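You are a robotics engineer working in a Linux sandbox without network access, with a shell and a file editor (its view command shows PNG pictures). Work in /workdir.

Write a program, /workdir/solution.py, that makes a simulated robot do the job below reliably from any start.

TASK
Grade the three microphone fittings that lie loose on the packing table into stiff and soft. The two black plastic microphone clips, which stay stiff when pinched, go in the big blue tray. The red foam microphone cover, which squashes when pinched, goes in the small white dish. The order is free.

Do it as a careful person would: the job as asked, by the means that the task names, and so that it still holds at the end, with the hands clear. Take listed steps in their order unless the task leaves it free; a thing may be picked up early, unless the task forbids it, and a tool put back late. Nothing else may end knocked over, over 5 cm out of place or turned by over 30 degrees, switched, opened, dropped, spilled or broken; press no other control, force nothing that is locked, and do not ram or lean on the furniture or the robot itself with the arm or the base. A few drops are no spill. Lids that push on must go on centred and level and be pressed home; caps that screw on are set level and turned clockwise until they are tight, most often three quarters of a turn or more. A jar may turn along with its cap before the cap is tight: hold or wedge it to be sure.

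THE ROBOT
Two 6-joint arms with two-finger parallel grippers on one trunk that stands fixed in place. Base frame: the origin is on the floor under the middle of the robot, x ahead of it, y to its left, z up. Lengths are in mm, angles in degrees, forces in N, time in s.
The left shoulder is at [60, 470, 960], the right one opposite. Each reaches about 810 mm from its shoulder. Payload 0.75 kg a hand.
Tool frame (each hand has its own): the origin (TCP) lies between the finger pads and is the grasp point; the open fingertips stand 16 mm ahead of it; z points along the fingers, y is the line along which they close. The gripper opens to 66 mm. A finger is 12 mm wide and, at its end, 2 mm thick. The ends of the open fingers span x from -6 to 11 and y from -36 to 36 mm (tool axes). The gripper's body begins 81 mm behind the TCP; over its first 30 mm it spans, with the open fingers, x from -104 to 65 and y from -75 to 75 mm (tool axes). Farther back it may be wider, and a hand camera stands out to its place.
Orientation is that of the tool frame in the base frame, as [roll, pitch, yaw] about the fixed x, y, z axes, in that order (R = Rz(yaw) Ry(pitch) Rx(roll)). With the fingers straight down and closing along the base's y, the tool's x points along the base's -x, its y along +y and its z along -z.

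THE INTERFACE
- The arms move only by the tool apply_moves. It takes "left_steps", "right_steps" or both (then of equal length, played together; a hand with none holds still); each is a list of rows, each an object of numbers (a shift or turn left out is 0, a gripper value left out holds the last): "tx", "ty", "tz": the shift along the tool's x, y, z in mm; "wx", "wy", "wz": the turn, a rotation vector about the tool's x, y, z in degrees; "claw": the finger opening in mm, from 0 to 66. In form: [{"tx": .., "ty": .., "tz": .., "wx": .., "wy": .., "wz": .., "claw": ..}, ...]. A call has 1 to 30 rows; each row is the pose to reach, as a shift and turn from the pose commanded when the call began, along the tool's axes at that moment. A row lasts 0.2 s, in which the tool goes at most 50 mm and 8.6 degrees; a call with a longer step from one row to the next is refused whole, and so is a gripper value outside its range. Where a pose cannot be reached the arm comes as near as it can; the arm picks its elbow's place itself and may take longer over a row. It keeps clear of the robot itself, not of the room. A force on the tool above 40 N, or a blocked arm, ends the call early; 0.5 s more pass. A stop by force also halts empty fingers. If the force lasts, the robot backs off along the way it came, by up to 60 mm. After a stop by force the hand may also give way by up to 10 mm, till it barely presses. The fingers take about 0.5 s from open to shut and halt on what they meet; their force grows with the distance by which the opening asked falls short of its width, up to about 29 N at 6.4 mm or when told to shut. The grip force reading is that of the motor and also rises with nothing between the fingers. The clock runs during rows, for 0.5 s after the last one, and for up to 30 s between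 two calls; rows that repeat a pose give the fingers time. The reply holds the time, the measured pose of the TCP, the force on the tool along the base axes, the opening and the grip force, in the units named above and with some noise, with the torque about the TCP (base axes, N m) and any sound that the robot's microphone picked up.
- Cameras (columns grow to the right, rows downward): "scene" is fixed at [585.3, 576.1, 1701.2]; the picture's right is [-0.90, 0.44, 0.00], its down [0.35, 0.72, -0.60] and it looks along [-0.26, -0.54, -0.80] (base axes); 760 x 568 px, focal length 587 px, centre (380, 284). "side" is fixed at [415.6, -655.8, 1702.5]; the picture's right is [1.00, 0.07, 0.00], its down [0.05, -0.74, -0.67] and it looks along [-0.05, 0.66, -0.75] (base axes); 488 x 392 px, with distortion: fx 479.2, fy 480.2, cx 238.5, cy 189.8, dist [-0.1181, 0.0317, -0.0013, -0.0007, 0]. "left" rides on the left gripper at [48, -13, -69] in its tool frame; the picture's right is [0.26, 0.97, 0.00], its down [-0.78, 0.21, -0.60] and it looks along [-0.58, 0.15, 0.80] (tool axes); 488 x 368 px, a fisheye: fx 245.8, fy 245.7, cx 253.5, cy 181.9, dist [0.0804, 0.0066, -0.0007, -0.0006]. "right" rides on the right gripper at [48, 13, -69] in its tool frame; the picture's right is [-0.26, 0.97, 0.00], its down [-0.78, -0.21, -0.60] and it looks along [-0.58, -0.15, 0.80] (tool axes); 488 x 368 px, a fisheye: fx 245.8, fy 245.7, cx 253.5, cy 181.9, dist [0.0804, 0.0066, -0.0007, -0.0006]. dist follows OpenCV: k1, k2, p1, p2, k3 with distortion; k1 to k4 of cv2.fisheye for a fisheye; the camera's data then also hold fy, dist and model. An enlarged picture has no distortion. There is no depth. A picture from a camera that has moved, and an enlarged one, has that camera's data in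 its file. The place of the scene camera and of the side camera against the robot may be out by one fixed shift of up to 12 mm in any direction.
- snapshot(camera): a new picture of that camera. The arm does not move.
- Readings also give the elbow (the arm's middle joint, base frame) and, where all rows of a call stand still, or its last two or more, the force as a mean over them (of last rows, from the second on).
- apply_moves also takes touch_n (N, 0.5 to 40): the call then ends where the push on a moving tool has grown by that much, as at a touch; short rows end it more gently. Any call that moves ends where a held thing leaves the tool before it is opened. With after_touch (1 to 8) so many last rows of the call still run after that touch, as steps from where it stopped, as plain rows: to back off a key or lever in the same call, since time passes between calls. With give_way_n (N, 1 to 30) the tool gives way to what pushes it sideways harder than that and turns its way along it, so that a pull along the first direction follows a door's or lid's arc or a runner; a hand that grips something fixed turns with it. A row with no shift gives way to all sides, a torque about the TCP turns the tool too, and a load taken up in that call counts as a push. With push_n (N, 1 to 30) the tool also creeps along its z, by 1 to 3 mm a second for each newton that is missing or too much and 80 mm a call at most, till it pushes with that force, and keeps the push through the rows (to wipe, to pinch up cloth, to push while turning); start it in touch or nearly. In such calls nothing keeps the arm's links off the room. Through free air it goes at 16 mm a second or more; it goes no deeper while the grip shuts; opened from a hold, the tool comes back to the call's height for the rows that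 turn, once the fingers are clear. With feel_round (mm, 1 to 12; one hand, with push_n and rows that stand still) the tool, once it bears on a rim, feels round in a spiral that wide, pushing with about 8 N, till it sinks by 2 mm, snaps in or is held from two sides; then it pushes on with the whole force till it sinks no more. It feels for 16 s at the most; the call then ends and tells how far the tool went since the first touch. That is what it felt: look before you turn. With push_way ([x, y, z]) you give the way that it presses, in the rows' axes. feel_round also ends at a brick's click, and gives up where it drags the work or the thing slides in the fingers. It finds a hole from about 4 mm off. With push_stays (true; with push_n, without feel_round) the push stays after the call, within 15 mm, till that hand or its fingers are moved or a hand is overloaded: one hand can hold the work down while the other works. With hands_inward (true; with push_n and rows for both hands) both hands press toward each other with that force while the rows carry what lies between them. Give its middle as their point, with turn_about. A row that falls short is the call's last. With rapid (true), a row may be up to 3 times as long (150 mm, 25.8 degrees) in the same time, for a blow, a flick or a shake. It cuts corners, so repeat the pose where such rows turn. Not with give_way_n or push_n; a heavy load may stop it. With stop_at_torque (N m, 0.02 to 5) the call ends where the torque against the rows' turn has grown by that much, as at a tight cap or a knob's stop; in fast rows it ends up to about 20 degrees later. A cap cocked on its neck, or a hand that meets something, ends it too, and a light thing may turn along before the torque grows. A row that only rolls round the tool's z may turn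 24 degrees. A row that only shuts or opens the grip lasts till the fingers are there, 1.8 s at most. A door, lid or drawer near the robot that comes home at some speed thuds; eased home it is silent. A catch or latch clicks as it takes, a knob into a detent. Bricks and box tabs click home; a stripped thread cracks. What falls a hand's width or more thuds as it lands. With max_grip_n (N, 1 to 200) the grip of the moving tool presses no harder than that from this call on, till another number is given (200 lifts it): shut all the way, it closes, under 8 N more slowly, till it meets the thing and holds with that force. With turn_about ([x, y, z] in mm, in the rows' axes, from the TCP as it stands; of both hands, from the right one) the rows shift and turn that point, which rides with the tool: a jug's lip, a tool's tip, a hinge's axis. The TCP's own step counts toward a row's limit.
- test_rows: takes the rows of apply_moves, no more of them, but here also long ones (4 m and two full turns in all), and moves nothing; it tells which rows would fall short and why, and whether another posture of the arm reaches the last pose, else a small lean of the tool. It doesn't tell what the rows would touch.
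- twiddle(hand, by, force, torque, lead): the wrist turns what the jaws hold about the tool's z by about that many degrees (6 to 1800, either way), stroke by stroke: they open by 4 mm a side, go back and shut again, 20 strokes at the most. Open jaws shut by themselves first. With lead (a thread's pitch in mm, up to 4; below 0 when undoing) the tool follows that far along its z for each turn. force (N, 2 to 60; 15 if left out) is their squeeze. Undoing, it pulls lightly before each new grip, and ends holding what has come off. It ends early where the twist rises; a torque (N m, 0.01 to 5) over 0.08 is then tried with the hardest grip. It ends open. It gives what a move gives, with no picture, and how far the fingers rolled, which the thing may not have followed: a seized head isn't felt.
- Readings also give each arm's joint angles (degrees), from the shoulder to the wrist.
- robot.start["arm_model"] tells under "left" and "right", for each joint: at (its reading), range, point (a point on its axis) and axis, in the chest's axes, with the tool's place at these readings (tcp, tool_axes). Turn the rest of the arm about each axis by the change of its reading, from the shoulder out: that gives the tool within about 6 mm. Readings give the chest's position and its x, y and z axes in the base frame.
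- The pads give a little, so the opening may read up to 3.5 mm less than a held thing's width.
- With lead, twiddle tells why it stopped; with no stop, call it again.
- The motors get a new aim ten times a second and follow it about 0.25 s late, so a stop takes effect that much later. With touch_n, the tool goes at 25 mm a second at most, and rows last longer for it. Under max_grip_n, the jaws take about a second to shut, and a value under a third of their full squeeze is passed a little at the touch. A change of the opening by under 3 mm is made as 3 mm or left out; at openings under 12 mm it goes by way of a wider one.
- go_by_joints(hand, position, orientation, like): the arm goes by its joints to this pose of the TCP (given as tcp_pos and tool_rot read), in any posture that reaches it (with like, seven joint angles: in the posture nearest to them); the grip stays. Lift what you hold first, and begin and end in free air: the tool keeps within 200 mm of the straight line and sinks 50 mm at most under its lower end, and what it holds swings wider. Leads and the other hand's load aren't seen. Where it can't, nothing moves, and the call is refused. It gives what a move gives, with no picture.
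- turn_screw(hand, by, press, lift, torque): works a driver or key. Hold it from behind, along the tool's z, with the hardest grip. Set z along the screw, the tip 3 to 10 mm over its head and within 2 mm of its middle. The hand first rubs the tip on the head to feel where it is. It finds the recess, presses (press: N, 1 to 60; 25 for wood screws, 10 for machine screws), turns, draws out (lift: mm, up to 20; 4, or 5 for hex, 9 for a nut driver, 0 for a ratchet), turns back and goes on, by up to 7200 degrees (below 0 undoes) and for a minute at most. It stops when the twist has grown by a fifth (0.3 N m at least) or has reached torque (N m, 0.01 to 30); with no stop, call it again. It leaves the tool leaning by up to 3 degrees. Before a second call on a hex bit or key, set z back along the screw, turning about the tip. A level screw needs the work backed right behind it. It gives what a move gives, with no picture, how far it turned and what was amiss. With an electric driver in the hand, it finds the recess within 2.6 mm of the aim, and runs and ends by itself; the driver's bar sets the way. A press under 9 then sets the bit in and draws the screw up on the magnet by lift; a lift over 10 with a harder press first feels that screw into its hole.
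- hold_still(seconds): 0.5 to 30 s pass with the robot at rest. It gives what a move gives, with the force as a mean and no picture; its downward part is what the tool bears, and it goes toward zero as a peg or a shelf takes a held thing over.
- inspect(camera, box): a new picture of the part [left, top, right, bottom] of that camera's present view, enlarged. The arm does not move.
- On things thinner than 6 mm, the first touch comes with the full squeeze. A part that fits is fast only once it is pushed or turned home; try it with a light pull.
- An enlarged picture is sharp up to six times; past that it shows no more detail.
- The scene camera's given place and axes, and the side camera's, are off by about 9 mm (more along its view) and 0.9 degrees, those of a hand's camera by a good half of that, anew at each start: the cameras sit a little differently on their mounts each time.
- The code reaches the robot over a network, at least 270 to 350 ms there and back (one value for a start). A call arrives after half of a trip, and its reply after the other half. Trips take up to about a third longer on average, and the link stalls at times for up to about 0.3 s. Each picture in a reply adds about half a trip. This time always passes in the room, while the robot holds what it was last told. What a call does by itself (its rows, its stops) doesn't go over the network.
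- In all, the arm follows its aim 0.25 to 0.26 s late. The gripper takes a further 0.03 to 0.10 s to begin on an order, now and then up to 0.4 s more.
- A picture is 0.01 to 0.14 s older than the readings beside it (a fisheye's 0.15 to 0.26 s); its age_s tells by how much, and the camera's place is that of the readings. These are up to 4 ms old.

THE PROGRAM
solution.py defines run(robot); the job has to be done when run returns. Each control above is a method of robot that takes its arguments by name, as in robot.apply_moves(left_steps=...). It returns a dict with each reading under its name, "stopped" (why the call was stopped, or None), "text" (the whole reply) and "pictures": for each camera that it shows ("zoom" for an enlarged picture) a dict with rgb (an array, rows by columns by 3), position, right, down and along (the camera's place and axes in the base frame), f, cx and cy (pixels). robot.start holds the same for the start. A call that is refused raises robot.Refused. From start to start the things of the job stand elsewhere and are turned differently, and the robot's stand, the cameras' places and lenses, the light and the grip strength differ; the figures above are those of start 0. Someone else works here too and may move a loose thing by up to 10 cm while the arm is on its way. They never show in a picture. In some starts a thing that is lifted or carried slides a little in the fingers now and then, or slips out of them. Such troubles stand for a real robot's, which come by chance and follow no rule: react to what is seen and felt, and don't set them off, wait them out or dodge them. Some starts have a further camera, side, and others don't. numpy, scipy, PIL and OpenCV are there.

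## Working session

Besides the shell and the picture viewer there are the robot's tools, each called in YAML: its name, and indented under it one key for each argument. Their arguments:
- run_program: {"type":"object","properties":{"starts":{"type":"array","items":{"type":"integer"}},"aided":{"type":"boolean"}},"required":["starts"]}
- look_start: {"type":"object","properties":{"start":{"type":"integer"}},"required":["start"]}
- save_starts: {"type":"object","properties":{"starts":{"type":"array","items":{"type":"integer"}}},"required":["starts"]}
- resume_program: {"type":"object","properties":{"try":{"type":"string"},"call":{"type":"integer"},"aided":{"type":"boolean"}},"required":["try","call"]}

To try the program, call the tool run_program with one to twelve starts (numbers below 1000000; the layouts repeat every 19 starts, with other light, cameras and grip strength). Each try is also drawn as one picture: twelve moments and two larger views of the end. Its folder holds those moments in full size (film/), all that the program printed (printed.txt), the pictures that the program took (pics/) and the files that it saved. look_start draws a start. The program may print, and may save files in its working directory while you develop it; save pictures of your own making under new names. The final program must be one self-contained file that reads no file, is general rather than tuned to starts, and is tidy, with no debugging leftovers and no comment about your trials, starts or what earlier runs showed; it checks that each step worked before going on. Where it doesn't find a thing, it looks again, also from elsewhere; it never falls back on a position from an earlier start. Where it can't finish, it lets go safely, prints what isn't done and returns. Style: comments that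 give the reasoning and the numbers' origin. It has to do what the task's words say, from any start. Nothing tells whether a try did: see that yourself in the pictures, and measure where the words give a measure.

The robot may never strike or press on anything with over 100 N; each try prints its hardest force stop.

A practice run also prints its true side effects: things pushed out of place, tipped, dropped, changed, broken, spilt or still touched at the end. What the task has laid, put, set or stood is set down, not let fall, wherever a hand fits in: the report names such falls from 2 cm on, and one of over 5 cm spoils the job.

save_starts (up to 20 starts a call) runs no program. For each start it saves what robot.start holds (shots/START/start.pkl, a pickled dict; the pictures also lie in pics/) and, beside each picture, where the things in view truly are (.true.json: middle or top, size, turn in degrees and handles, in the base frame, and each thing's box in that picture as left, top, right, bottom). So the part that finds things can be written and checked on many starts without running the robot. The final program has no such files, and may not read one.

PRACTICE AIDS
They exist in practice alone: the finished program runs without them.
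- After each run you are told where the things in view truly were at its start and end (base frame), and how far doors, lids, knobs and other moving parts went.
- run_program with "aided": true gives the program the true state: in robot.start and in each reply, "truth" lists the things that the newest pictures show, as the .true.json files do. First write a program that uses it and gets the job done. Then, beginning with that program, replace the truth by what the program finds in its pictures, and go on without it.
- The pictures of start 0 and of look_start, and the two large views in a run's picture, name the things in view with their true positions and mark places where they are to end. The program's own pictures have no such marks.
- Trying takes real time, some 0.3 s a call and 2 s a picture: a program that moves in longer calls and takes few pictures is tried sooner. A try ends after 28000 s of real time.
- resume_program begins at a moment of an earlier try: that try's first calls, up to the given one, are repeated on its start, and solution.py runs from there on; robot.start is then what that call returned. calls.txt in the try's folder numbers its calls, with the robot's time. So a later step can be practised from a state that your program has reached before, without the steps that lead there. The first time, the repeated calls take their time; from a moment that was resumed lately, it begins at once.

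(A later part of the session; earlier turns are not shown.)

```bash
cd /workdir; ls -la . dev runs; cat dev/p1_shapes.py
```

```text
.:
total 36
drwxr-xr-x  7 agent agent 4096 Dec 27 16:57 .
drwxr-xr-x 22 root  root  4096 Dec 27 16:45 ..
drwxr-xr-x  2 agent agent 4096 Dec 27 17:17 dev
drwxr-xr-x  2 agent agent 4096 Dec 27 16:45 pics
drwxr-xr-x  8 agent agent 4096 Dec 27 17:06 runs
drwxr-xr-x 41 agent agent 4096 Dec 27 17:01 shots
-rw-r--r--  1 agent agent 2624 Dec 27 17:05 solution.py
drwxr-xr-x  3 agent agent 4096 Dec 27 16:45 start0
-rw-r--r--  1 agent agent  799 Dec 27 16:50 summ.py

dev:
total 76
drwxr-xr-x 2 agent agent  4096 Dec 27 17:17 .
drwxr-xr-x 7 agent agent  4096 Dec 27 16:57 ..
-rw-r--r-- 1 agent agent  1676 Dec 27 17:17 evalfix.py
-rw-r--r-- 1 agent agent  1878 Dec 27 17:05 exp_head.py
-rw-r--r-- 1 agent agent   502 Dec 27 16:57 fing.py
-rw-r--r-- 1 agent agent  3251 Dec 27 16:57 fitdims.py
-rw-r--r-- 1 agent agent  3532 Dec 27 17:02 fitfing.py
-rw-r--r-- 1 agent agent  1730 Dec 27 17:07 fric.py
-rw-r--r-- 1 agent agent  4013 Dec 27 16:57 geo.py
-rw-r--r-- 1 agent agent   854 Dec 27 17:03 grip.py
-rw-r--r-- 1 agent agent  8102 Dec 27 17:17 p1_shapes.py
-rw-r--r-- 1 agent agent 18050 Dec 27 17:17 p2_vision.py
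-rw-r--r-- 1 agent agent  4388 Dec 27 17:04 poseerr.py

runs:
total 32
drwxr-xr-x 8 agent agent 4096 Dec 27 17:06 .
drwxr-xr-x 7 agent agent 4096 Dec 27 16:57 ..
drwxr-xr-x 4 agent agent 4096 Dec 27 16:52 002_start0
drwxr-xr-x 4 agent agent 4096 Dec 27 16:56 003_start0
drwxr-xr-x 4 agent agent 4096 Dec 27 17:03 005_start11
drwxr-xr-x 4 agent agent 4096 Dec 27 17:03 005_start2
drwxr-xr-x 4 agent agent 4096 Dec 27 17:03 005_start5
drwxr-xr-x 4 agent agent 4096 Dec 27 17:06 006_start7
"""Grade three microphone fittings: the two stiff clips go in the blue tray, the soft foam cover in the white dish.

The fixed cameras tell roughly where things are. The left hand's camera, calibrated on its own fingers and on
the level tray, then measures each thing by laying its known outline on the picture. The left arm does all the
carrying, since the fittings lie on its side; it leans the tool where it would not reach otherwise.
Lengths are in mm, angles in degrees, forces in N. Poses are in the base frame unless a comment says otherwise.
"""
from collections import namedtuple
from itertools import product

import cv2
import numpy as np
from scipy.ndimage import map_coordinates, maximum_filter
from scipy.optimize import least_squares
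from scipy.spatial.transform import Rotation

TABLE = 860.0                       # height of the table top; each look corrects the hand's height against it
FLOOR = 3.0                         # thickness of the tray's and the dish's floor
UP = np.array([0.0, 0.0, 1.0])
DOWNWARD = np.diag([-1.0, 1.0, -1.0])   # the tool with its fingers straight down, closing along y


# ---------------------------------------------------------------- geometry

def turn(vector):
    return Rotation.from_rotvec(vector, degrees=True).as_matrix()


def turn_vector(matrix):
    return Rotation.from_matrix(matrix).as_rotvec(degrees=True)


def norm(v):
    return np.linalg.norm(v, axis=-1)


def unit(v):
    return v / (norm(v)[..., None] + 1e-9)


def box(x, y, z):
    return np.array(list(product(x, y, z)), float)


def barrel(profile, sides=20):
    """Corners of a round body about z, from (radius, z) pairs."""
    angles = np.arange(sides) * 2 * np.pi / sides
    return np.array([[r * np.cos(a), r * np.sin(a), z] for r, z in profile for a in angles])


def box_distance(points, half):
    """Signed distance from a centred box."""
    beyond = np.abs(points) - half
    return norm(np.maximum(beyond, 0)) + np.minimum(beyond.max(-1), 0)


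# ---------------------------------------------------------------- the things

def redness(rgb):
    return (rgb[..., 0] - rgb[..., 1]) / (rgb[..., 0] + rgb[..., 1] + 20)


def blueness(rgb):
    return (rgb[..., 2] - rgb[..., 0]) / (rgb[..., 2] + rgb[..., 0] + 20)


def darkness(rgb):
    """The root makes the step from black plastic to a shadow count more than that from shadow to light."""
    return -np.sqrt(rgb.max(-1) / 255)


# One way in which a thing can rest: its turn, the yaws that look different, where the pads go (own frame),
# the own axis along which they close (None: any level one) and the width there.
Rest = namedtuple("Rest", "turn yaws hold closing width")
# A kind of thing: convex parts about its middle, the colour measure that rises on it, and its ways to rest.
Kind = namedtuple("Kind", "name parts colour rests")

# All sizes are measured in enlarged pictures of the things.
# A clip is a U of three plates, a hinge block and a round stem; its y runs from the U to the stem.
CLIP = Kind("clip", [box((13.8, 17), (-30, -7), (-19, 19)), box((-17, -13.8), (-30, -7), (-19, 19)),
                     box((-13, 13), (-8.4, -4.5), (-20, 20)), box((-6, 6), (-4.5, 8.7), (-6.7, 6.7)),
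                     barrel([(10.9, 8.7), (10.9, 30)], 12)[:, [0, 2, 1]]], darkness,
            [Rest(turn([-15.2, 0, 0]), range(0, 360, 10), (0, -15, 1), (1, 0, 0), 34),       # on the U's edge
             Rest(turn([-9.2, 0, 0]) @ turn([0, 90, 0]), range(0, 360, 10), (0, 16, 0), (0, 0, 1), 22),  # on a plate
             Rest(turn([90, 0, 0]), range(0, 180, 10), (0, 17, 0), None, 22),                # stem up
             Rest(turn([-90, 0, 0]), range(0, 180, 10), (0, -15, 0), (1, 0, 0), 34)])        # stem down
# The cover is a barrel, 65 wide and 70 long, with its opening at +z.
FOAM = Kind("foam cover", [barrel([(18.2, -35), (26, -27), (29.5, -19), (31.8, -11), (32.5, -4), (32.2, 5),
                                   (31, 15), (28.3, 25), (24.6, 35)])], redness,
            [Rest(np.eye(3), [0], (0, 0, 21), None, 60),                                     # standing
             Rest(turn([0, 90, 0]), range(0, 360, 15), (-17, 0, 0), (0, 1, 0), 58)])         # lying
TRAY = Kind("blue tray", [box((-140, 140), (-110, 110), (-25, 25))], blueness,
            [Rest(np.eye(3), range(0, 180, 5), None, None, None)])
DISH = Kind("white dish", [box((-65, 65), (-50, 50), (-7, 7))], None,
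            [Rest(np.eye(3), range(0, 180, 5), None, None, None)])
WALL = 3.0                          # thickness of the tray's and the dish's walls


class Thing:
    """A thing that rests at (x, y), turned by yaw, on a level support."""

    def __init__(self, kind, rest, x, y, yaw, support=TABLE, score=0.0):
        self.kind, self.rest, self.yaw, self.support, self.score = kind, rest, yaw, support, score
        self.corners = np.vstack(kind.parts)
        self.axes = turn(yaw * UP) @ rest.turn
        self.middle = np.array([x, y, support - (self.corners @ self.axes[2]).min()])

    def moved(self, dx, dy, dyaw=0.0, support=None):
        return Thing(self.kind, self.rest, self.middle[0] + dx, self.middle[1] + dy, self.yaw + dyaw,
                     self.support if support is None else support, self.score)

    def to_base(self, points):
        return np.asarray(points, float) @ self.axes.T + self.middle

    def to_own(self, points):
        return (points - self.middle) @ self.axes

    def parts(self):
        return [self.to_base(part) for part in self.kind.parts]

    def top(self):
        return self.to_base(self.corners)[:, 2].max()

    def apart(self, other):
        return norm((self.middle - other.middle)[:2])

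    def inside_by(self, points):
        """For a tray or dish: how far the points lie inside its walls, seen from above."""
        return -box_distance(self.to_own(points)[..., :2], self.corners.max(0)[:2] - WALL)

    def distance(self, points):
        """How far the points are from this thing; for a tray or dish, from its walls."""
        own, half = self.to_own(points), self.corners.max(0)
        if self.kind is CLIP:
            return box_distance(own, half)
        across = norm(own[..., :2]) if self.kind is FOAM else self.inside_by(points) + WALL / 2
        radius = half[0] if self.kind is FOAM else WALL / 2
        return box_distance(np.stack([across, own[..., 2]], -1), np.array([radius, half[2]]))


# ---------------------------------------------------------------- the gripper (tool frame)

PAD = np.array([2.5, 0.0, 10.0])    # middle of the patch near the fingertips that does the holding
FULL_GAP = 66.0


def finger_pair(gap, sections):
    """Corners of both fingers, from cross-sections (z, x span, y span beyond half the gap)."""
    finger = np.vstack([box(x, np.add(y, gap / 2), [z]) for z, x, y in sections])
    return [finger, finger * [1, -1, 1]]


def finger_tips(gap):
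    """The last 40 mm of the fingers are clean wedges, measured in the hand camera's pictures."""
    return finger_pair(gap, [(16.6, (-2.4, 7.4), (0.1, 1.6)), (-24, (-17, 15.8), (4.1, 19.1))])


def finger_parts(gap):
    """The whole fingers, measured in side views: wedge, shank, and the bulge on the hand camera's side."""
    return (finger_tips(gap)
            + finger_pair(gap, [(-24, (-17, 16), (4, 19)), (-38, (-23, 19), (5, 26)), (-55, (-29, 19), (5, 27)),
                                (-80, (-22, 20), (5, 27))])
            + finger_pair(gap, [(-33, (0, 16), (4, 25)), (-41, (0, 26), (4, 27)), (-50, (0, 29), (4, 27)),
                                (-58, (0, 26), (4, 27)), (-80, (0, 21), (4, 27))]))


def gripper_points(gap):
    """Points on the gripper that can meet something: finger edges, rail, hand camera and the box opposite."""
    points = [np.linspace(part[:4], part[4:], 7).reshape(-1, 3) for part in finger_tips(gap)]
    points += [part[part[:, 2] > -60] for part in finger_parts(gap)[2:]]
    points += [box((-20, 20), np.linspace(-76, 76, 9), [-72]), box((42, 58), (-26, -13, 0), [-69]),
               box([66], (-26, -13, 0), [-80]), box((-105, -80), (-26, 0, 26), [-96])]
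    return np.vstack(points)
```

```bash
cd /workdir; cat dev/p2_vision.py; cat dev/evalfix.py
```

```text
# ---------------------------------------------------------------- cameras

class View:
    """A picture with the place and axes (right, down, along as columns) of its camera."""

    def __init__(self, picture):
        self.rgb = picture["rgb"].astype(np.float32)
        self.eye = np.array(picture["position"], float)
        self.axes = Rotation.from_matrix(np.c_[picture["right"], picture["down"], picture["along"]]).as_matrix()
        self.focal = np.array([picture["f"], picture.get("fy", picture["f"])])
        self.centre = np.array([picture["cx"], picture["cy"]]) - 0.5    # array indices count from a pixel's middle
        self.fisheye = picture.get("model") == "fisheye"
        self.dist = picture.get("dist")
        self.clear = np.ones(self.rgb.shape[:2], np.float32)            # 1 where the picture shows the room

    def project(self, points):
        x, y, z = np.moveaxis((points - self.eye) @ self.axes, -1, 0)
        if self.fisheye:
            radius = np.hypot(x, y) + 1e-9
            angle = np.minimum(np.arctan2(radius, z), 1.7)              # the lens model folds back farther out
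            scale = angle * np.polyval([*self.dist[::-1], 1], angle ** 2) / radius
            x, y = x * scale, y * scale
        else:
            x, y = x / np.maximum(z, 1), y / np.maximum(z, 1)
            if self.dist is not None:
                k1, k2, p1, p2, k3 = self.dist
                r2 = np.minimum(x * x + y * y, 1)
                gain = np.polyval([k3, k2, k1, 1], r2)
                x, y = (x * gain + 2 * p1 * x * y + p2 * (r2 + 2 * x * x),
                        y * gain + 2 * p2 * x * y + p1 * (r2 + 2 * y * y))
        return np.stack([x, y], -1) * self.focal + self.centre

    def shows(self, points):
        """The share of the points that lie in the clear part of the picture."""
        return float(sample(self.clear, self.project(points)).mean())

    def hide(self, parts, margin):
        """Mark what these convex parts cover, and margin pixels round it, as not clear."""
        covered = np.zeros(self.clear.shape, np.uint8)
        for part in parts:
            cv2.fillPoly(covered, [np.round(self.project(outline([part], self.eye, 3)[0])).astype(np.int32)], 1)
        self.clear[cv2.dilate(covered, disc(margin)) > 0] = 0


class HandView(View):
    """A picture of the left hand's camera, placed by the tool's reading, the mount and the hand's error."""

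    # Where the camera is said to sit in the tool frame; the given camera data are the tool's reading times this.
    SAID_EYE = np.array([47.5, -12.7, -68.4])
    SAID_AXES = Rotation.from_matrix([[0.2559, -0.7757, -0.5769], [0.9667, 0.2053, 0.1528],
                                      [0.0, -0.5968, 0.8024]]).as_matrix()
    LENS_CIRCLE = 285               # px; the picture's corners beyond it are black

    def __init__(self, picture):
        super().__init__(picture)
        self.read_axes = self.axes @ self.SAID_AXES.T
        self.read_tcp = self.eye - self.read_axes @ self.SAID_EYE
        rows, columns = np.indices(self.clear.shape)
        self.clear[np.hypot(columns - self.centre[0], rows - self.centre[1]) > self.LENS_CIRCLE] = 0
        self.mount = np.zeros(6)

    def place(self, tcp, axes):
        self.eye = tcp + axes @ (self.SAID_EYE + self.mount[:3])
        self.axes = axes @ turn(self.mount[3:]) @ self.SAID_AXES

    def in_tool_frame(self):
        self.place(np.zeros(3), np.eye(3))

    def in_base_frame(self, error):
        """error: how far the true tool is above its reading, and the turn (base axes) from read to true."""
        self.place(self.read_tcp + error[0] * UP, turn(error[1:]) @ self.read_axes)


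def disc(radius):
    return cv2.getStructuringElement(cv2.MORPH_ELLIPSE, (2 * int(radius) + 1,) * 2)


def sample(image, pixels, outside=0.0):
    return map_coordinates(image, [pixels[..., 1], pixels[..., 0]], order=1, cval=outside)


def ramp(value, low, high):
    return np.clip((value - low) / (high - low), 0, 1)


# ---------------------------------------------------------------- finding things

class Sheet:
    """A view laid out on a level plane, so that a thing has about its true size wherever it is."""

    LOW, HIGH = np.array([240.0, -420.0]), np.array([780.0, 600.0])     # the table as far as the left arm reaches

    def __init__(self, view, height, step):
        self.view, self.height, self.step = view, height, step
        x, y = np.meshgrid(*[np.arange(a, b, step) for a, b in zip(self.LOW, self.HIGH)])
        pixels = view.project(np.stack([x, y, np.full_like(x, height)], -1)).astype(np.float32)
        self.rgb = cv2.remap(view.rgb, pixels, None, cv2.INTER_LINEAR, borderMode=cv2.BORDER_REPLICATE)
        self.clear = cv2.remap(view.clear, pixels, None, cv2.INTER_LINEAR)
        # The bare table fills most of the sheet and is its brightest large part.
        self.table = np.percentile(self.rgb.max(-1)[self.clear > 0.5], 75) if self.clear.max() > 0.5 else 255

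    def to_base(self, cell):
        return self.LOW + self.step * np.asarray(cell, float)

    def to_cells(self, points):
        """Where the lines of sight through these points cross the sheet."""
        eye = self.view.eye
        crossing = eye + (points - eye) * (self.height - eye[2]) / (points[..., 2:] - eye[2])
        return (crossing[..., :2] - self.LOW) / self.step

    def evidence(self, kind):
        """+1 where the colour is that of the kind, -1 where it is not, 0 where nothing is seen.

        Foam reads 0.5 and more in redness, the tray 0.25 (in a glint) and more in blueness, the table under
        0.15 in both. Clips are under a quarter as bright as the table, shadows mostly over 0.4 as bright.
        """
        red, blue = redness(self.rgb), blueness(self.rgb)
        if kind is CLIP:
            like = ramp(self.rgb.max(-1) / self.table, 0.46, 0.26) * ramp(np.maximum(red, blue), 0.36, 0.22)
        else:
            like = ramp(red, 0.22, 0.38) if kind is FOAM else ramp(blue, 0.1, 0.22)
        return ((2 * like - 1) * self.clear).astype(np.float32)

    def match(self, evidence, thing, reach, band):
        """Slide the thing's silhouette by up to reach; it scores 1 if it is all its colour and a band round it none."""
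        outlines = [cv2.convexHull(self.to_cells(part).astype(np.float32))[:, 0] for part in thing.parts()]
        border, slide = int(band / self.step) + 1, int(reach / self.step)
        corner = np.floor(np.vstack(outlines).min(0)).astype(int) - border
        size = np.ceil(np.vstack(outlines).max(0)).astype(int) + border + 1 - corner
        inside = np.zeros(size[::-1], np.uint8)
        for polygon in outlines:
            cv2.fillConvexPoly(inside, np.round((polygon - corner) * 16).astype(np.int32), 255, cv2.LINE_AA, 4)
        inside = (inside > 200).astype(np.uint8)
        around = cv2.dilate(inside, disc(border - 1)) - inside
        weights = (inside / inside.sum() - around / around.sum()).astype(np.float32) / 2
        shift = np.c_[np.eye(2), slide - corner]
        patch = cv2.warpAffine(evidence, shift, tuple(size + 2 * slide), flags=cv2.INTER_NEAREST)
        _, score, _, cell = cv2.minMaxLoc(cv2.matchTemplate(patch, weights, cv2.TM_CCORR))
        found = thing.moved(*(np.array(cell) - slide) * self.step)
        found.score = score
        return found


def find_fittings(view, kind):
    """Things of this kind in the view, the best first."""
    size = np.vstack(kind.parts).max(0).mean()      # about the radius of the blob it makes
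    sheet = Sheet(view, TABLE + size, 1.25)
    evidence = sheet.evidence(kind)
    blobs = (cv2.GaussianBlur(evidence, (0, 0), 0.5 * size / sheet.step)
             - cv2.GaussianBlur(evidence, (0, 0), 1.3 * size / sheet.step))
    peaks = np.argwhere((blobs == maximum_filter(blobs, int(2 * size / sheet.step))) & (blobs > 0.25))
    found = []
    for row, column in sorted(peaks, key=lambda cell: -blobs[tuple(cell)])[:8]:
        x, y = sheet.to_base((column, row))
        tries = [sheet.match(evidence, Thing(kind, rest, x, y, yaw), 20, 5)
                 for rest in kind.rests for yaw in rest.yaws]
        found.append(max(tries, key=lambda thing: thing.score + 0.02 * (thing.rest is kind.rests[0])))
    kept = []
    for thing in sorted(found, key=lambda thing: -thing.score):
        if thing.score > 0.5 and all(thing.apart(other) > 1.3 * size for other in kept):
            kept.append(thing)
    return kept


def find_tray(view, near=None):
    """The tray: the largest blue patch, or the best match within 13 cm and 20 degrees of where it was."""
    sheet = Sheet(view, TABLE + 25, 4.0)
    evidence = sheet.evidence(TRAY)
    if near is None:
        _, _, _, cell = cv2.minMaxLoc(cv2.GaussianBlur(evidence, (0, 0), 60 / sheet.step))
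        guesses = [Thing(TRAY, TRAY.rests[0], *sheet.to_base(cell), yaw) for yaw in TRAY.rests[0].yaws]
    else:
        guesses = [near.moved(0, 0, yaw) for yaw in range(-20, 21, 4)]
    tray = max((sheet.match(evidence, guess, 130, 16) for guess in guesses), key=lambda thing: thing.score)
    return tray if tray.score > 0.3 else None


def find_dish(view):
    """The dish: a bright, plain floor inside a rim that shows as a bright line on all four sides.

    Its colour is no help, as the table can be just as white in strong light.
    """
    sheet = Sheet(view, TABLE + 14, 1.5)
    light = cv2.GaussianBlur(sheet.rgb.min(-1), (0, 0), 0.6) / sheet.table
    pale = ramp(light, 0.35, 0.6) * sheet.clear
    long, short = (np.vstack(DISH.parts).max(0)[:2] - WALL / 2) / sheet.step
    span = int(np.hypot(*light.shape))
    best = None
    for yaw in DISH.rests[0].yaws:
        spin = cv2.getRotationMatrix2D((light.shape[1] / 2, light.shape[0] / 2), yaw, 1)
        spin[:, 2] += (span - np.array(light.shape[::-1])) / 2
        image, usable = (cv2.warpAffine(layer, spin, (span, span)) for layer in (light, pale.astype(np.float32)))
        sides, lines = [], 0
        for axis, offset, length in ((1, long, short), (0, short, long)):
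            ridge = 2 * image - np.roll(image, 2, axis) - np.roll(image, -2, axis)
            line = ramp(ridge, 0.02, 0.2) * cv2.erode(usable, np.ones((3, 3)))
            along = cv2.blur(line, (2, int(1.8 * length)) if axis else (int(1.8 * length), 2))
            sides += [np.roll(along, int(round(way * offset)), axis) for way in (-1, 1)]
            lines = lines + line
        floor = cv2.blur(usable * (1 - np.minimum(3 * lines, 1)), (int(1.4 * long), int(1.3 * short)))
        _, score, _, cell = cv2.minMaxLoc(np.sqrt(np.sqrt(np.abs(np.prod(sides, axis=0)))) * floor)
        if best is None or score > best.score:
            x, y = sheet.to_base(cv2.invertAffineTransform(spin) @ [cell[0] - 0.5, cell[1] - 0.5, 1])
            best = Thing(DISH, DISH.rests[0], x, y, yaw, score=score)
    return best if best.score > 0.2 else None


# ---------------------------------------------------------------- measuring things

def outline(parts, eye, spacing):
    """Points along the silhouette of some convex parts as seen from eye, and its direction at each."""
    ahead = np.vstack(parts).mean(0) - eye
    across = unit(np.cross(ahead, [0.3, 0.5, 0.8]))
    frame = np.c_[across, np.cross(unit(ahead), across), ahead / norm(ahead) ** 2]

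    def flat(points):               # in mm at the parts' distance
        seen = (points - eye) @ frame
        return seen[:, :2] / seen[:, 2:]

    hulls = [part[cv2.convexHull(flat(part).astype(np.float32), returnPoints=False)[:, 0]] for part in parts]
    points, directions = [], []
    for hull in hulls:
        edges = np.roll(hull, -1, 0) - hull
        counts = np.maximum(1, np.round(norm(edges) / spacing)).astype(int)
        edge = np.repeat(np.arange(len(hull)), counts)
        on = hull[edge] + edges[edge] * np.concatenate([(np.arange(n) + 0.5) / n for n in counts])[:, None]
        free = np.ones(len(on), bool)
        for other in hulls:
            if other is not hull:   # drop what lies within another part, or within 0.7 mm of it
                corners = flat(other)
                sides, reach = unit(np.roll(corners, -1, 0) - corners), flat(on)[:, None] - corners
                free &= (sides[:, 0] * reach[..., 1] - sides[:, 1] * reach[..., 0]).min(1) < -0.7
        points.append(on[free])
        directions.append(unit(edges[edge][free]))
    return np.vstack(points), np.vstack(directions)


def pixels_and_normals(view, points, directions):
    pixels = view.project(points)
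    tangents = unit(view.project(points + 0.1 * directions) - pixels)
    return pixels, np.c_[tangents[:, 1], -tangents[:, 0]]       # the normals point outward


def find_edges(view, colour, points, directions, reach):
    """Search up to reach pixels across an outline for where the colour measure drops outward.

    Gives the pixels found, the normals, which points are in clear view, and which of those have an edge.
    """
    pixels, normals = pixels_and_normals(view, points, directions)
    offsets = np.arange(-reach - 1.5, reach + 1.6, 0.5)
    profile = sample(colour, pixels[:, None] + normals[:, None] * offsets[:, None], np.nan)
    drops, offsets = np.nan_to_num(profile[:, :-6] - profile[:, 6:]), offsets[3:-3]     # over 3 px, the blur
    best = np.argmax(drops * (1 - 0.3 * (offsets / reach) ** 2), 1)
    drop = drops[np.arange(len(best)), best]
    weights = np.maximum(drops - 0.6 * drop[:, None], 0) * (np.abs(offsets - offsets[best][:, None]) <= 3)
    found = pixels + normals * ((weights * offsets).sum(1) / (weights.sum(1) + 1e-9))[:, None]
    visible = (sample(view.clear, pixels) > 0.9) & (sample(view.clear, found) > 0.9)
    return found, normals, visible, visible & (drop > 0.09)


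def fit_outlines(view, bodies, arrange, spread, reaches):
    """Find the parameters, each within about its spread of 0, that lay some bodies' outlines on their edges.

    bodies: (parts, colour picture, spacing of outline points) of each. arrange(parameters) places the view and
    gives each body's (axes, middle). Returns the parameters and, for each body, the share of its outline that is
    in view and the share of that which ends within 1.5 px of an edge.
    """
    scaled = np.zeros(len(spread))
    for reach in reaches:
        matches = []
        for (parts, colour, spacing), (axes, middle) in zip(bodies, arrange(scaled * spread)):
            points, directions = outline(parts, (view.eye - middle) @ axes, spacing)
            found, normals, visible, good = find_edges(view, colour, points @ axes.T + middle,
                                                       directions @ axes.T, reach)
            matches.append((points[good], found[good], normals[good], visible))

        def misses(scaled):
            return [((view.project(points @ axes.T + middle) - found) * normals).sum(1)
                    for (points, found, normals, _), (axes, middle) in zip(matches, arrange(scaled * spread))]

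        def residuals(scaled):      # a Cauchy loss lets wrong edges (shadows, neighbours) fade out
            width, miss = max(1.0, reach / 4), np.concatenate(misses(scaled))
            return np.r_[0.5 * np.sign(miss) * np.sqrt(np.log1p((miss / width) ** 2)), scaled]

        scaled = least_squares(residuals, scaled, method="lm", max_nfev=12 * len(spread)).x
    shares = [(match[3].mean(), (np.abs(miss) < 1.5).sum() / max(match[3].sum(), 1))
              for match, miss in zip(matches, misses(scaled))]
    return scaled * spread, shares


def measure(view, things, error=None, doubt=None):
    """Refine where the things stand; for a hand view also the hand's error, each part within about its doubt.

    Returns the things, with their score now the share of their visible outline that fits, and the error.
    """
    def arrange(values):
        if error is not None:
            view.in_base_frame(error + values[-4:])
        return [(turn(dyaw * UP) @ thing.axes, thing.middle + [dx, dy, 0])
                for thing, (dx, dy, dyaw) in zip(things, values[:3 * len(things)].reshape(-1, 3))]

    bodies = [(thing.kind.parts, thing.kind.colour(view.rgb), 4.0 if thing.kind is TRAY else 1.5) for thing in things]
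    spread = np.r_[np.tile([15.0, 15.0, 15.0], len(things)), [] if error is None else doubt]
    values, shares = fit_outlines(view, bodies, arrange, spread, (9, 7, 5, 3, 3))
    refined = [thing.moved(*change) for thing, change in zip(things, values[:3 * len(things)].reshape(-1, 3))]
    for thing, (in_view, fitting) in zip(refined, shares):
        thing.in_view, thing.score = in_view, fitting
    return refined, None if error is None else error + values[-4:]


def calibrate_mount(pictures):
    """The hand camera's true shift and turn on its mount, from the open fingers' outline; None if they don't fit.

    The fingers stay put in the picture while the table moves, so the brightest of several pictures shows them clean.
    The mount is off by up to about 10 mm and half a degree, enough to miss a fitting.
    """
    view = HandView({**pictures[0], "rgb": np.max([picture["rgb"] for picture in pictures], axis=0)})
    view.in_tool_frame()
    dark, tips = darkness(view.rgb), finger_tips(FULL_GAP)
    points, directions = outline(tips, view.eye, 1.5)
    points, directions = points[points[:, 2] > -18], directions[points[:, 2] > -18]
    _, normals = pixels_and_normals(view, points, directions)
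    shifts = box(*[np.arange(-16, 17, 2)] * 3)
    pixels = view.project(points - shifts[:, None])
    contrast = (sample(dark, pixels - 3 * normals) - sample(dark, pixels + 3 * normals)).mean(1)
    rough = np.r_[shifts[contrast.argmax()], 0, 0, 0]

    def arrange(values):
        view.mount = rough + values
        view.in_tool_frame()
        return [(np.eye(3), np.zeros(3))]

    arrange(np.zeros(6))
    view.hide(finger_parts(FULL_GAP)[2:], 8)        # where the wedges join the shanks there is no edge
    values, [(_, fitting)] = fit_outlines(view, [(tips, dark, 0.7)], arrange, np.repeat([4.0, 0.4], 3), (6, 4, 3))
    return rough + values if fitting > 0.7 else None
import pickle,json,glob,sys,time
exec(open('p1_shapes.py').read()+open('p2_vision.py').read())
def truth(i):
    T={}
    for f in glob.glob(f'../shots/{i%19}/pics/*.true.json')+glob.glob(f'../shots/{i%19+19}/pics/*.true.json'):
        for t in json.load(open(f))['things']:
            if 'centre' in t: T[(t['name'],tuple(t['centre']))]=t
    T=list(T.values());g=lambda w:[t for t in T if w in t['name']]
    d=dict(clip=g('clip'),foam=g('foam'),tray=g('tray'),dish=g('dish'))
    if not d['tray']: c=d['dish'][0]['centre'];d['tray']=[dict(centre=[c[0]+50,c[1]-470,885],yaw=90)]
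    return d
def rep(found,T,per):
    o=[]
    for f in found:
        if f is None: o.append('NONE');continue
        t=min(T,key=lambda t:norm(f.middle[:2]-t['centre'][:2]));d=norm(f.middle[:2]-t['centre'][:2])
        ri=[r is f.rest for r in f.kind.rests].index(True)
        o.append('%s%.2f/%d/%d%s'%('!' if d>40 else '',f.score,d,(f.yaw-t.get('yaw',0)+per/2)%per-per/2,'r%d'%ri if ri else ''))
    return ' '.join(o) or 'NONE'
if __name__=='__main__':
  for i in map(int,sys.argv[1:]):
    s=pickle.load(open(f'../shots/{i}/start.pkl','rb'));T=truth(i)
    for cam in('scene','side'):
        if cam not in s['pictures']: continue
        v=View(s['pictures'][cam]);t0=time.time()
        tr=find_tray(v);s0=tr.score if tr else 0
        if tr: tr=measure(v,[tr])[0][0]
        t1=time.time();di=find_dish(v);t2=time.time();fo=find_fittings(v,FOAM);cl=find_fittings(v,CLIP)
        print(i,cam[:2],'T %.2f'%s0,rep([tr],T['tray'],180),'| D',rep([di],T['dish'],180),'| F',rep(fo,T['foam'],360),'| C',rep(cl,T['clip'],360),'| %.1f %.1f %.1f'%(t1-t0,t2-t1,time.time()-t2) if i==0 else '')
```

```bash
cd /workdir; cat dev/fric.py; cat dev/exp_head.py; cat solution.py; cat summ.py; cat dev/poseerr.py | head -80
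```

```text
from geo import *
import pickle,glob,sys
from scipy.optimize import least_squares
J=[0,1,3,4,5,6]
def fk(m,q):
    p=np.array(m['tcp'],float);R=np.array(m['tool_axes']).T
    for j,a in list(zip(J,q))[::-1]:
        ax=np.array(m['axis'][j]);T=rot(ax/np.linalg.norm(ax)*(a-m['at'][j]));o=np.array(m['point'][j]);p=o+T@(p-o);R=T@R
    return p+[0,0,960],R
def ik(m,p,R,q0):
    def f(q):
        a,B=fk(m,q);return np.r_[a-p,3*Rot.from_matrix(B@R.T).as_rotvec(degrees=True)]
    return least_squares(f,q0).x
rows=[]
for run in sys.argv[1:]:
    n=int(run.split('start')[1]);s=pickle.load(open(f'../shots/{n}/start.pkl','rb'));m=s['arm_model']['left']
    L=pickle.load(open(f'../runs/{run}/log.pkl','rb'));prev=np.array(s['left_joint angles'])[J];fe=[]
    for l in L:
        if l[0]!='move' or l[2][1]<-300: continue
        r=l[4];q=np.array(r['left_joint angles'])[J];pm=np.array(r['left_tcp_pos']);Rm=Rot.from_euler('xyz',r['left_tool_rot'],degrees=True).as_matrix()
        fe.append(fk(m,q)[0]-pm)
        qc=ik(m,l[2],l[3],q);qm=ik(m,pm,Rm,q)
        rows.append(np.r_[qm-prev,qc-qm,np.hypot(pm[0]-60,pm[1]-470),n]);prev=qm
    print(run,np.round(np.mean(fe,0),1),np.round(np.std(fe,0),1))
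A=np.array(rows);A=A[abs(A[:,6:12]).max(1)<8]
im=np.full((900,1500,3),255,np.uint8)
for j in range(6):
    ox,oy=250+500*(j%3),225+450*(j//3)
    cv2.line(im,(ox-240,oy),(ox+240,oy),0);cv2.line(im,(ox,oy-215),(ox,oy+215),0);cv2.putText(im,'j%d'%j,(ox-240,oy-200),0,.7,0)
    for t in(-3,-2,-1,1,2,3):cv2.line(im,(ox-240,oy-t*65),(ox+240,oy-t*65),(210,210,210))
    for a in A:
        c=np.clip((a[12]-350)/330,0,1);cv2.circle(im,(int(ox+np.arcsinh(a[j])*50),int(oy-a[6+j]*65)),3,(255*(1-c),0,255*c),-1)
cv2.imwrite('/tmp/a.png',im)
import numpy as np, pickle
from scipy.spatial.transform import Rotation as Rot
LOG=[]; OUT=open('out.txt','w')
def P(*a): print(*a,file=OUT,flush=True)
def pose(r,h='left'):
    return np.array(r[h+'_tcp_pos']), Rot.from_euler('xyz',r[h+'_tool_rot'],degrees=True).as_matrix()
class Arm:
    def __init__(s,robot,h='left'):
        s.robot=robot; s.h=h; s.r=robot.start; s.p,s.R=pose(s.r,h)
    def move(s,p,R,claw=None,v=30,tag='',wait=0,**kw):
        d=s.R.T@(np.array(p,float)-s.p); w=Rot.from_matrix(s.R.T@R).as_rotvec(degrees=True)
        n=int(min(30-wait,max(1,np.ceil(np.linalg.norm(d)/v),np.ceil(np.linalg.norm(w)/7))))
        rows=[]
        for i in range(1,n+1):
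            row=dict(zip(['tx','ty','tz','wx','wy','wz'],map(float,np.r_[d,w]*i/n)))
            if claw is not None: row['claw']=claw
            rows.append(row)
        r=s.r=s.robot.apply_moves(**{s.h+'_steps':rows+rows[-1:]*wait},**kw)
        s.p,s.R=np.array(p,float),R
        pm,Rm=pose(r,s.h)
        P(tag,'cmd',np.round(p).astype(int),'err',np.round(pm-s.p,1),np.round(Rot.from_matrix(Rm@R.T).as_rotvec(degrees=True),1),'F',round(np.linalg.norm(r[s.h+'_wrist_force'])),'gap',r[s.h+'_finger_gap'],r[s.h+'_gripper_force'],r['stopped'],'j',r[s.h+'_joint angles'][1:4:2])
        LOG.append(('move',tag,s.p,s.R,r))
        return r
    def go(s,p,R,**kw):
        s.move(s.p+np.array(p)-pose(s.r,s.h)[0],R,**kw)
        for _ in range(2):
            e=np.array(p)-pose(s.r,s.h)[0]
            if np.linalg.norm(e)>1.5: s.move(s.p+e,R,tag='  fix')
    def snap(s,tag='',cam='left'):
        z=s.robot.snapshot(camera=cam); LOG.append(('snap',tag,s.p,s.R,z,s.r)); return z
def tool(az,lean,spin):
    return Rot.from_euler('z',az,degrees=True).as_matrix()@Rot.from_euler('y',-lean,degrees=True).as_matrix()@Rot.from_euler('z',spin-az,degrees=True).as_matrix()@np.diag([-1.,1,-1])
D=tool(0,0,0)
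import numpy as np, pickle
from scipy.spatial.transform import Rotation as Rot
LOG=[]; OUT=open('out.txt','w')
def P(*a): print(*a,file=OUT,flush=True)
def pose(r,h='left'):
    return np.array(r[h+'_tcp_pos']), Rot.from_euler('xyz',r[h+'_tool_rot'],degrees=True).as_matrix()
class Arm:
    def __init__(s,robot,h='left'):
        s.robot=robot; s.h=h; s.r=robot.start; s.p,s.R=pose(s.r,h)
    def move(s,p,R,claw=None,v=30,tag='',wait=0,**kw):
        d=s.R.T@(np.array(p,float)-s.p); w=Rot.from_matrix(s.R.T@R).as_rotvec(degrees=True)
        n=int(min(30-wait,max(1,np.ceil(np.linalg.norm(d)/v),np.ceil(np.linalg.norm(w)/7))))
        rows=[]
        for i in range(1,n+1):
            row=dict(zip(['tx','ty','tz','wx','wy','wz'],map(float,np.r_[d,w]*i/n)))
            if claw is not None: row['claw']=claw
            rows.append(row)
        r=s.r=s.robot.apply_moves(**{s.h+'_steps':rows+rows[-1:]*wait},**kw)
        s.p,s.R=np.array(p,float),R
        pm,Rm=pose(r,s.h)
        P(tag,'cmd',np.round(p).astype(int),'err',np.round(pm-s.p,1),np.round(Rot.from_matrix(Rm@R.T).as_rotvec(degrees=True),1),'F',round(np.linalg.norm(r[s.h+'_wrist_force'])),'gap',r[s.h+'_finger_gap'],r[s.h+'_gripper_force'],r['stopped'],'j',r[s.h+'_joint angles'][1:4:2])
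        LOG.append(('move',tag,s.p,s.R,r))
        return r
    def go(s,p,R,**kw):
        s.move(s.p+np.array(p)-pose(s.r,s.h)[0],R,**kw)
        for _ in range(2):
            e=np.array(p)-pose(s.r,s.h)[0]
            if np.linalg.norm(e)>1.5: s.move(s.p+e,R,tag='  fix')
    def snap(s,tag='',cam='left'):
        z=s.robot.snapshot(camera=cam); LOG.append(('snap',tag,s.p,s.R,z,s.r)); return z
def tool(az,lean,spin):
    return Rot.from_euler('z',az,degrees=True).as_matrix()@Rot.from_euler('y',-lean,degrees=True).as_matrix()@Rot.from_euler('z',spin-az,degrees=True).as_matrix()@np.diag([-1.,1,-1])
D=tool(0,0,0)
def run(robot):
    a=Arm(robot); b=Arm(robot,'right')
    b.move((280,-430,1130),D)
    az=-52; u=np.array([np.cos(np.radians(az)),np.sin(np.radians(az)),0]); R=tool(az,30,az)
    def at(Dw,z):
        h=z+173-960; return np.array([60,470,z])+u*(np.sqrt(Dw**2-h*h)+100)
    for Dw in (560,575,585,590,594,597,600,603):
        a.move(at(520,1000),R,tag='back')
        r=a.move(at(Dw,1000),R,tag='D%d'%Dw,v=20)
        if r['stopped']: P(r['text']); a.p,a.R=pose(r); continue
        r=a.move(at(Dw,965),R,tag='  down',v=10)
        if r['stopped']: P(r['text']); a.p,a.R=pose(r); continue
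        r=a.move(at(Dw,1000),R,tag='  up',v=10)
        if r['stopped']: P(r['text']); a.p,a.R=pose(r); continue
    pickle.dump(LOG,open('log.pkl','wb'))
import pickle,json,sys,glob
for i in map(int,sys.argv[1:]):
    s=pickle.load(open(f'shots/{i}/start.pkl','rb'))
    T={}
    for f in glob.glob(f'shots/{i}/pics/*.true.json'):
        for t in json.load(open(f))['things']:
            T[(t['name'],tuple(t.get('centre',t.get('top'))))]=t
    print('==',i,list(s['pictures']),s['left_tcp_pos'],s['left_tool_rot'],s['right_tcp_pos'],s['chest position'], 'scene',s['pictures']['scene']['position'],s['pictures']['scene']['f'])
    for k,t in sorted(T.items()):
        if any(w in k[0] for w in ['clip','foam','tray','dish']) and 'centre' in t: print('   ',k,t.get('size'),t.get('yaw'),t.get('tilt'),t.get('foot_top_z'),t.get('top_z'))
    print('    others:',sorted(set(k[0] for k in T if not any(w in k[0] for w in ['clip','foam','tray','dish']))))
from geo import *
import pickle,copy,sys
from scipy.optimize import least_squares
CAMR=np.array([[.2559,.9667,0],[-.7757,.2053,-.5968],[-.5769,.1528,.8024]]).T
def fingers(gap):
    P=np.array([[x,gap/2+gg+y,z] for xs,t,z,gg in(((-2.4,7.4),1.5,16.6,.1),((-17,15.8),15,-24,4.1)) for x in xs for y in(0,t)])
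    return [P,P*[1,-1,1]]
def fingerbody(gap):
    g=gap/2
    A=np.array([[x,g+gg+y,z] for xs,t,z,gg in(((-3,8),2,17,0),((-17.5,16.5),16,-24,4),((-23,19),21,-38,5),((-29,19),22,-55,5),((-22,20),22,-80,5)) for x in xs for y in(0,t)])
    B=np.array([[x,g+y,z] for x,z in((15,-33),(26,-41),(29,-50),(26,-58),(21,-80),(0,-80)) for y in(4,27)])
    return [A,A*[1,-1,1],B,B*[1,-1,1]]
def mask(v,parts):
    m=np.zeros(v.rgb.shape[:2],np.uint8)
    for p in parts:
        P,_=pts([p],outline([p],v.C,3));cv2.fillPoly(m,[np.round(v.project(P)).astype(np.int32)],1)
    return m
def normals(v,P,T):
    uv=v.project(P);t=v.project(P+T*.1)-uv;t/=np.linalg.norm(t,axis=1,keepdims=True);return uv,np.c_[t[:,1],-t[:,0]]
def calib(pics):
    v=View(pics[0]);v.rgb=np.max([p['rgb'] for p in pics],0);v.C=np.array([48.,-13,-69]);v.R=CAMR
    F=cv2.GaussianBlur((v.rgb.max(2)<110).astype(np.float32),(0,0),1.5)
    parts=fingers(66);P,T=pts(parts,outline(parts,v.C,1.));k=P[:,2]>-18;P,T=P[k],T[k];uv,n=normals(v,P,T)
    G=np.mgrid[-14:15:2,-14:15:2,-16:17:2].reshape(3,-1).T.astype(float)
    U=v.project(P[None]-G[:,None]);sm=lambda X:map_coordinates(F,[X[...,1],X[...,0]],order=1)
    x=np.r_[G[(sm(U-3*n)-sm(U+3*n)).mean(1).argmax()],0,0,0]
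    def cam(x): w=copy.copy(v);w.C=v.C+x[:3];w.R=rot(x[3:])@v.R;return w
    for rng in(6,4,3):
        uv,n=normals(cam(x),P,T);s,g=search(dark(v.rgb),uv,n,rng);ok=g>.12;t=uv+n*s[:,None]
        x=least_squares(lambda x:np.r_[((cam(x).project(P)-t)*n).sum(1)[ok],x/[4,4,4,.3,.3,.3]],x,loss='soft_l1').x
    return cam(x),x
CLIP=[p@rot([-15.2,0,0]).T for p in [np.vstack([ring(10.9,8.7,16),ring(10.9,30,16)])[:,[0,2,1]],box(-6,6,-4.5,8.7,-6.7,6.7),box(-13,13,-8.4,-4.5,-19.9,19.9),box(13.8,17,-30,-7,-18.9,18.9),box(-17,-13.8,-30,-7,-18.9,18.9)]]
FOAM=[np.vstack([ring(r,z) for r,z in zip([18.2,26,29.5,31.8,32.5,32.2,31,28.3,24.6],[0,8,16,24,31,40,50,60,70])])]
if __name__=='__main__':
  for run in sys.argv[1:]:
    L=pickle.load(open(f'../runs/{run}/log.pkl','rb'));S=[l for l in L if l[0]=='snap' and l[1] in('pose','first')]
    hv,e=calib([l[4]['pictures']['left'] for l in S]);print(run,'cam',np.round(e,1))
    M=cv2.dilate(mask(hv,fingerbody(66)),np.ones((7,7)))
    T={}
    for l in S:
        for t in l[4]['truth']:
            if 'centre' in t:T[t['name'],tuple(t['centre'])]=t
    objs=[]
    for (n,c),t in T.items():
        if 'clip' in n: objs.append(([p@rot([0,0,t['yaw']]).T+c for p in CLIP],dark,1.5))
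        if 'foam' in n: objs.append(([FOAM[0]+[c[0],c[1],860]],red,2))
        if 'tray' in n: objs.append(([box(-110,110,-140,140,-25,25)+c],blue,3))
    ims=[]
    for l in S:
        r=l[5];R=Rot.from_euler('xyz',r['left_tool_rot'],degrees=True).as_matrix();p=np.array(r['left_tcp_pos']);v=View(l[4]['pictures']['left'])
        def cam(x): w=copy.copy(v);Rt=rot(x[3:])@R;w.C=p+x[:3]+Rt@hv.C;w.R=Rt@hv.R;return w
        x=np.zeros(6);F=[f(v.rgb) for _,f,_ in objs]
        for rng in(25,20,15,10,6,4,3,3):
            w=cam(x);D=[]
            for (parts,f,st),Fi in zip(objs,F):
                if w.cam(parts[0].mean(0))[2]<20: continue
                P,Tn=pts(parts,outline(parts,w.C,st));uv,n=normals(w,P,Tn)
                s,g=search(Fi,uv,n,rng);t=uv+n*s[:,None]
                ok=(g>.12)&(map_coordinates(M,[uv[:,1],uv[:,0]],order=0,cval=1)==0)&(map_coordinates(M,[t[:,1],t[:,0]],order=0,cval=1)==0)
                D.append((P[ok],t[ok],n[ok]))
            P,t,n=[np.vstack(a) for a in zip(*D)]
            o=least_squares(lambda x:np.r_[((cam(x).project(P)-t)*n).sum(1),x/[8,8,8,4,4,4]],x,loss='cauchy',f_scale=max(1,rng/4));x=o.x
        print(np.round(p).astype(int),np.round(r['left_joint angles']).astype(int)[[0,1,3,4,5,6]],'dp',np.round(x[:3],1),'dR',np.round(x[3:],1),'tool',np.round(R.T@x[3:],1),len(P),round(np.median(abs(o.fun)),2))
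        im=v.rgb[:,:,::-1].copy();im[M>0]+=np.uint8([0,0,40])
        for q in cam(x).project(P): cv2.circle(im,tuple(np.round(q).astype(int)),0,(0,255,0),-1)
        ims.append(im)
    cv2.imwrite('/tmp/a.png',np.vstack([np.hstack(ims[k:k+4]) for k in(0,4,8,12)]))
```

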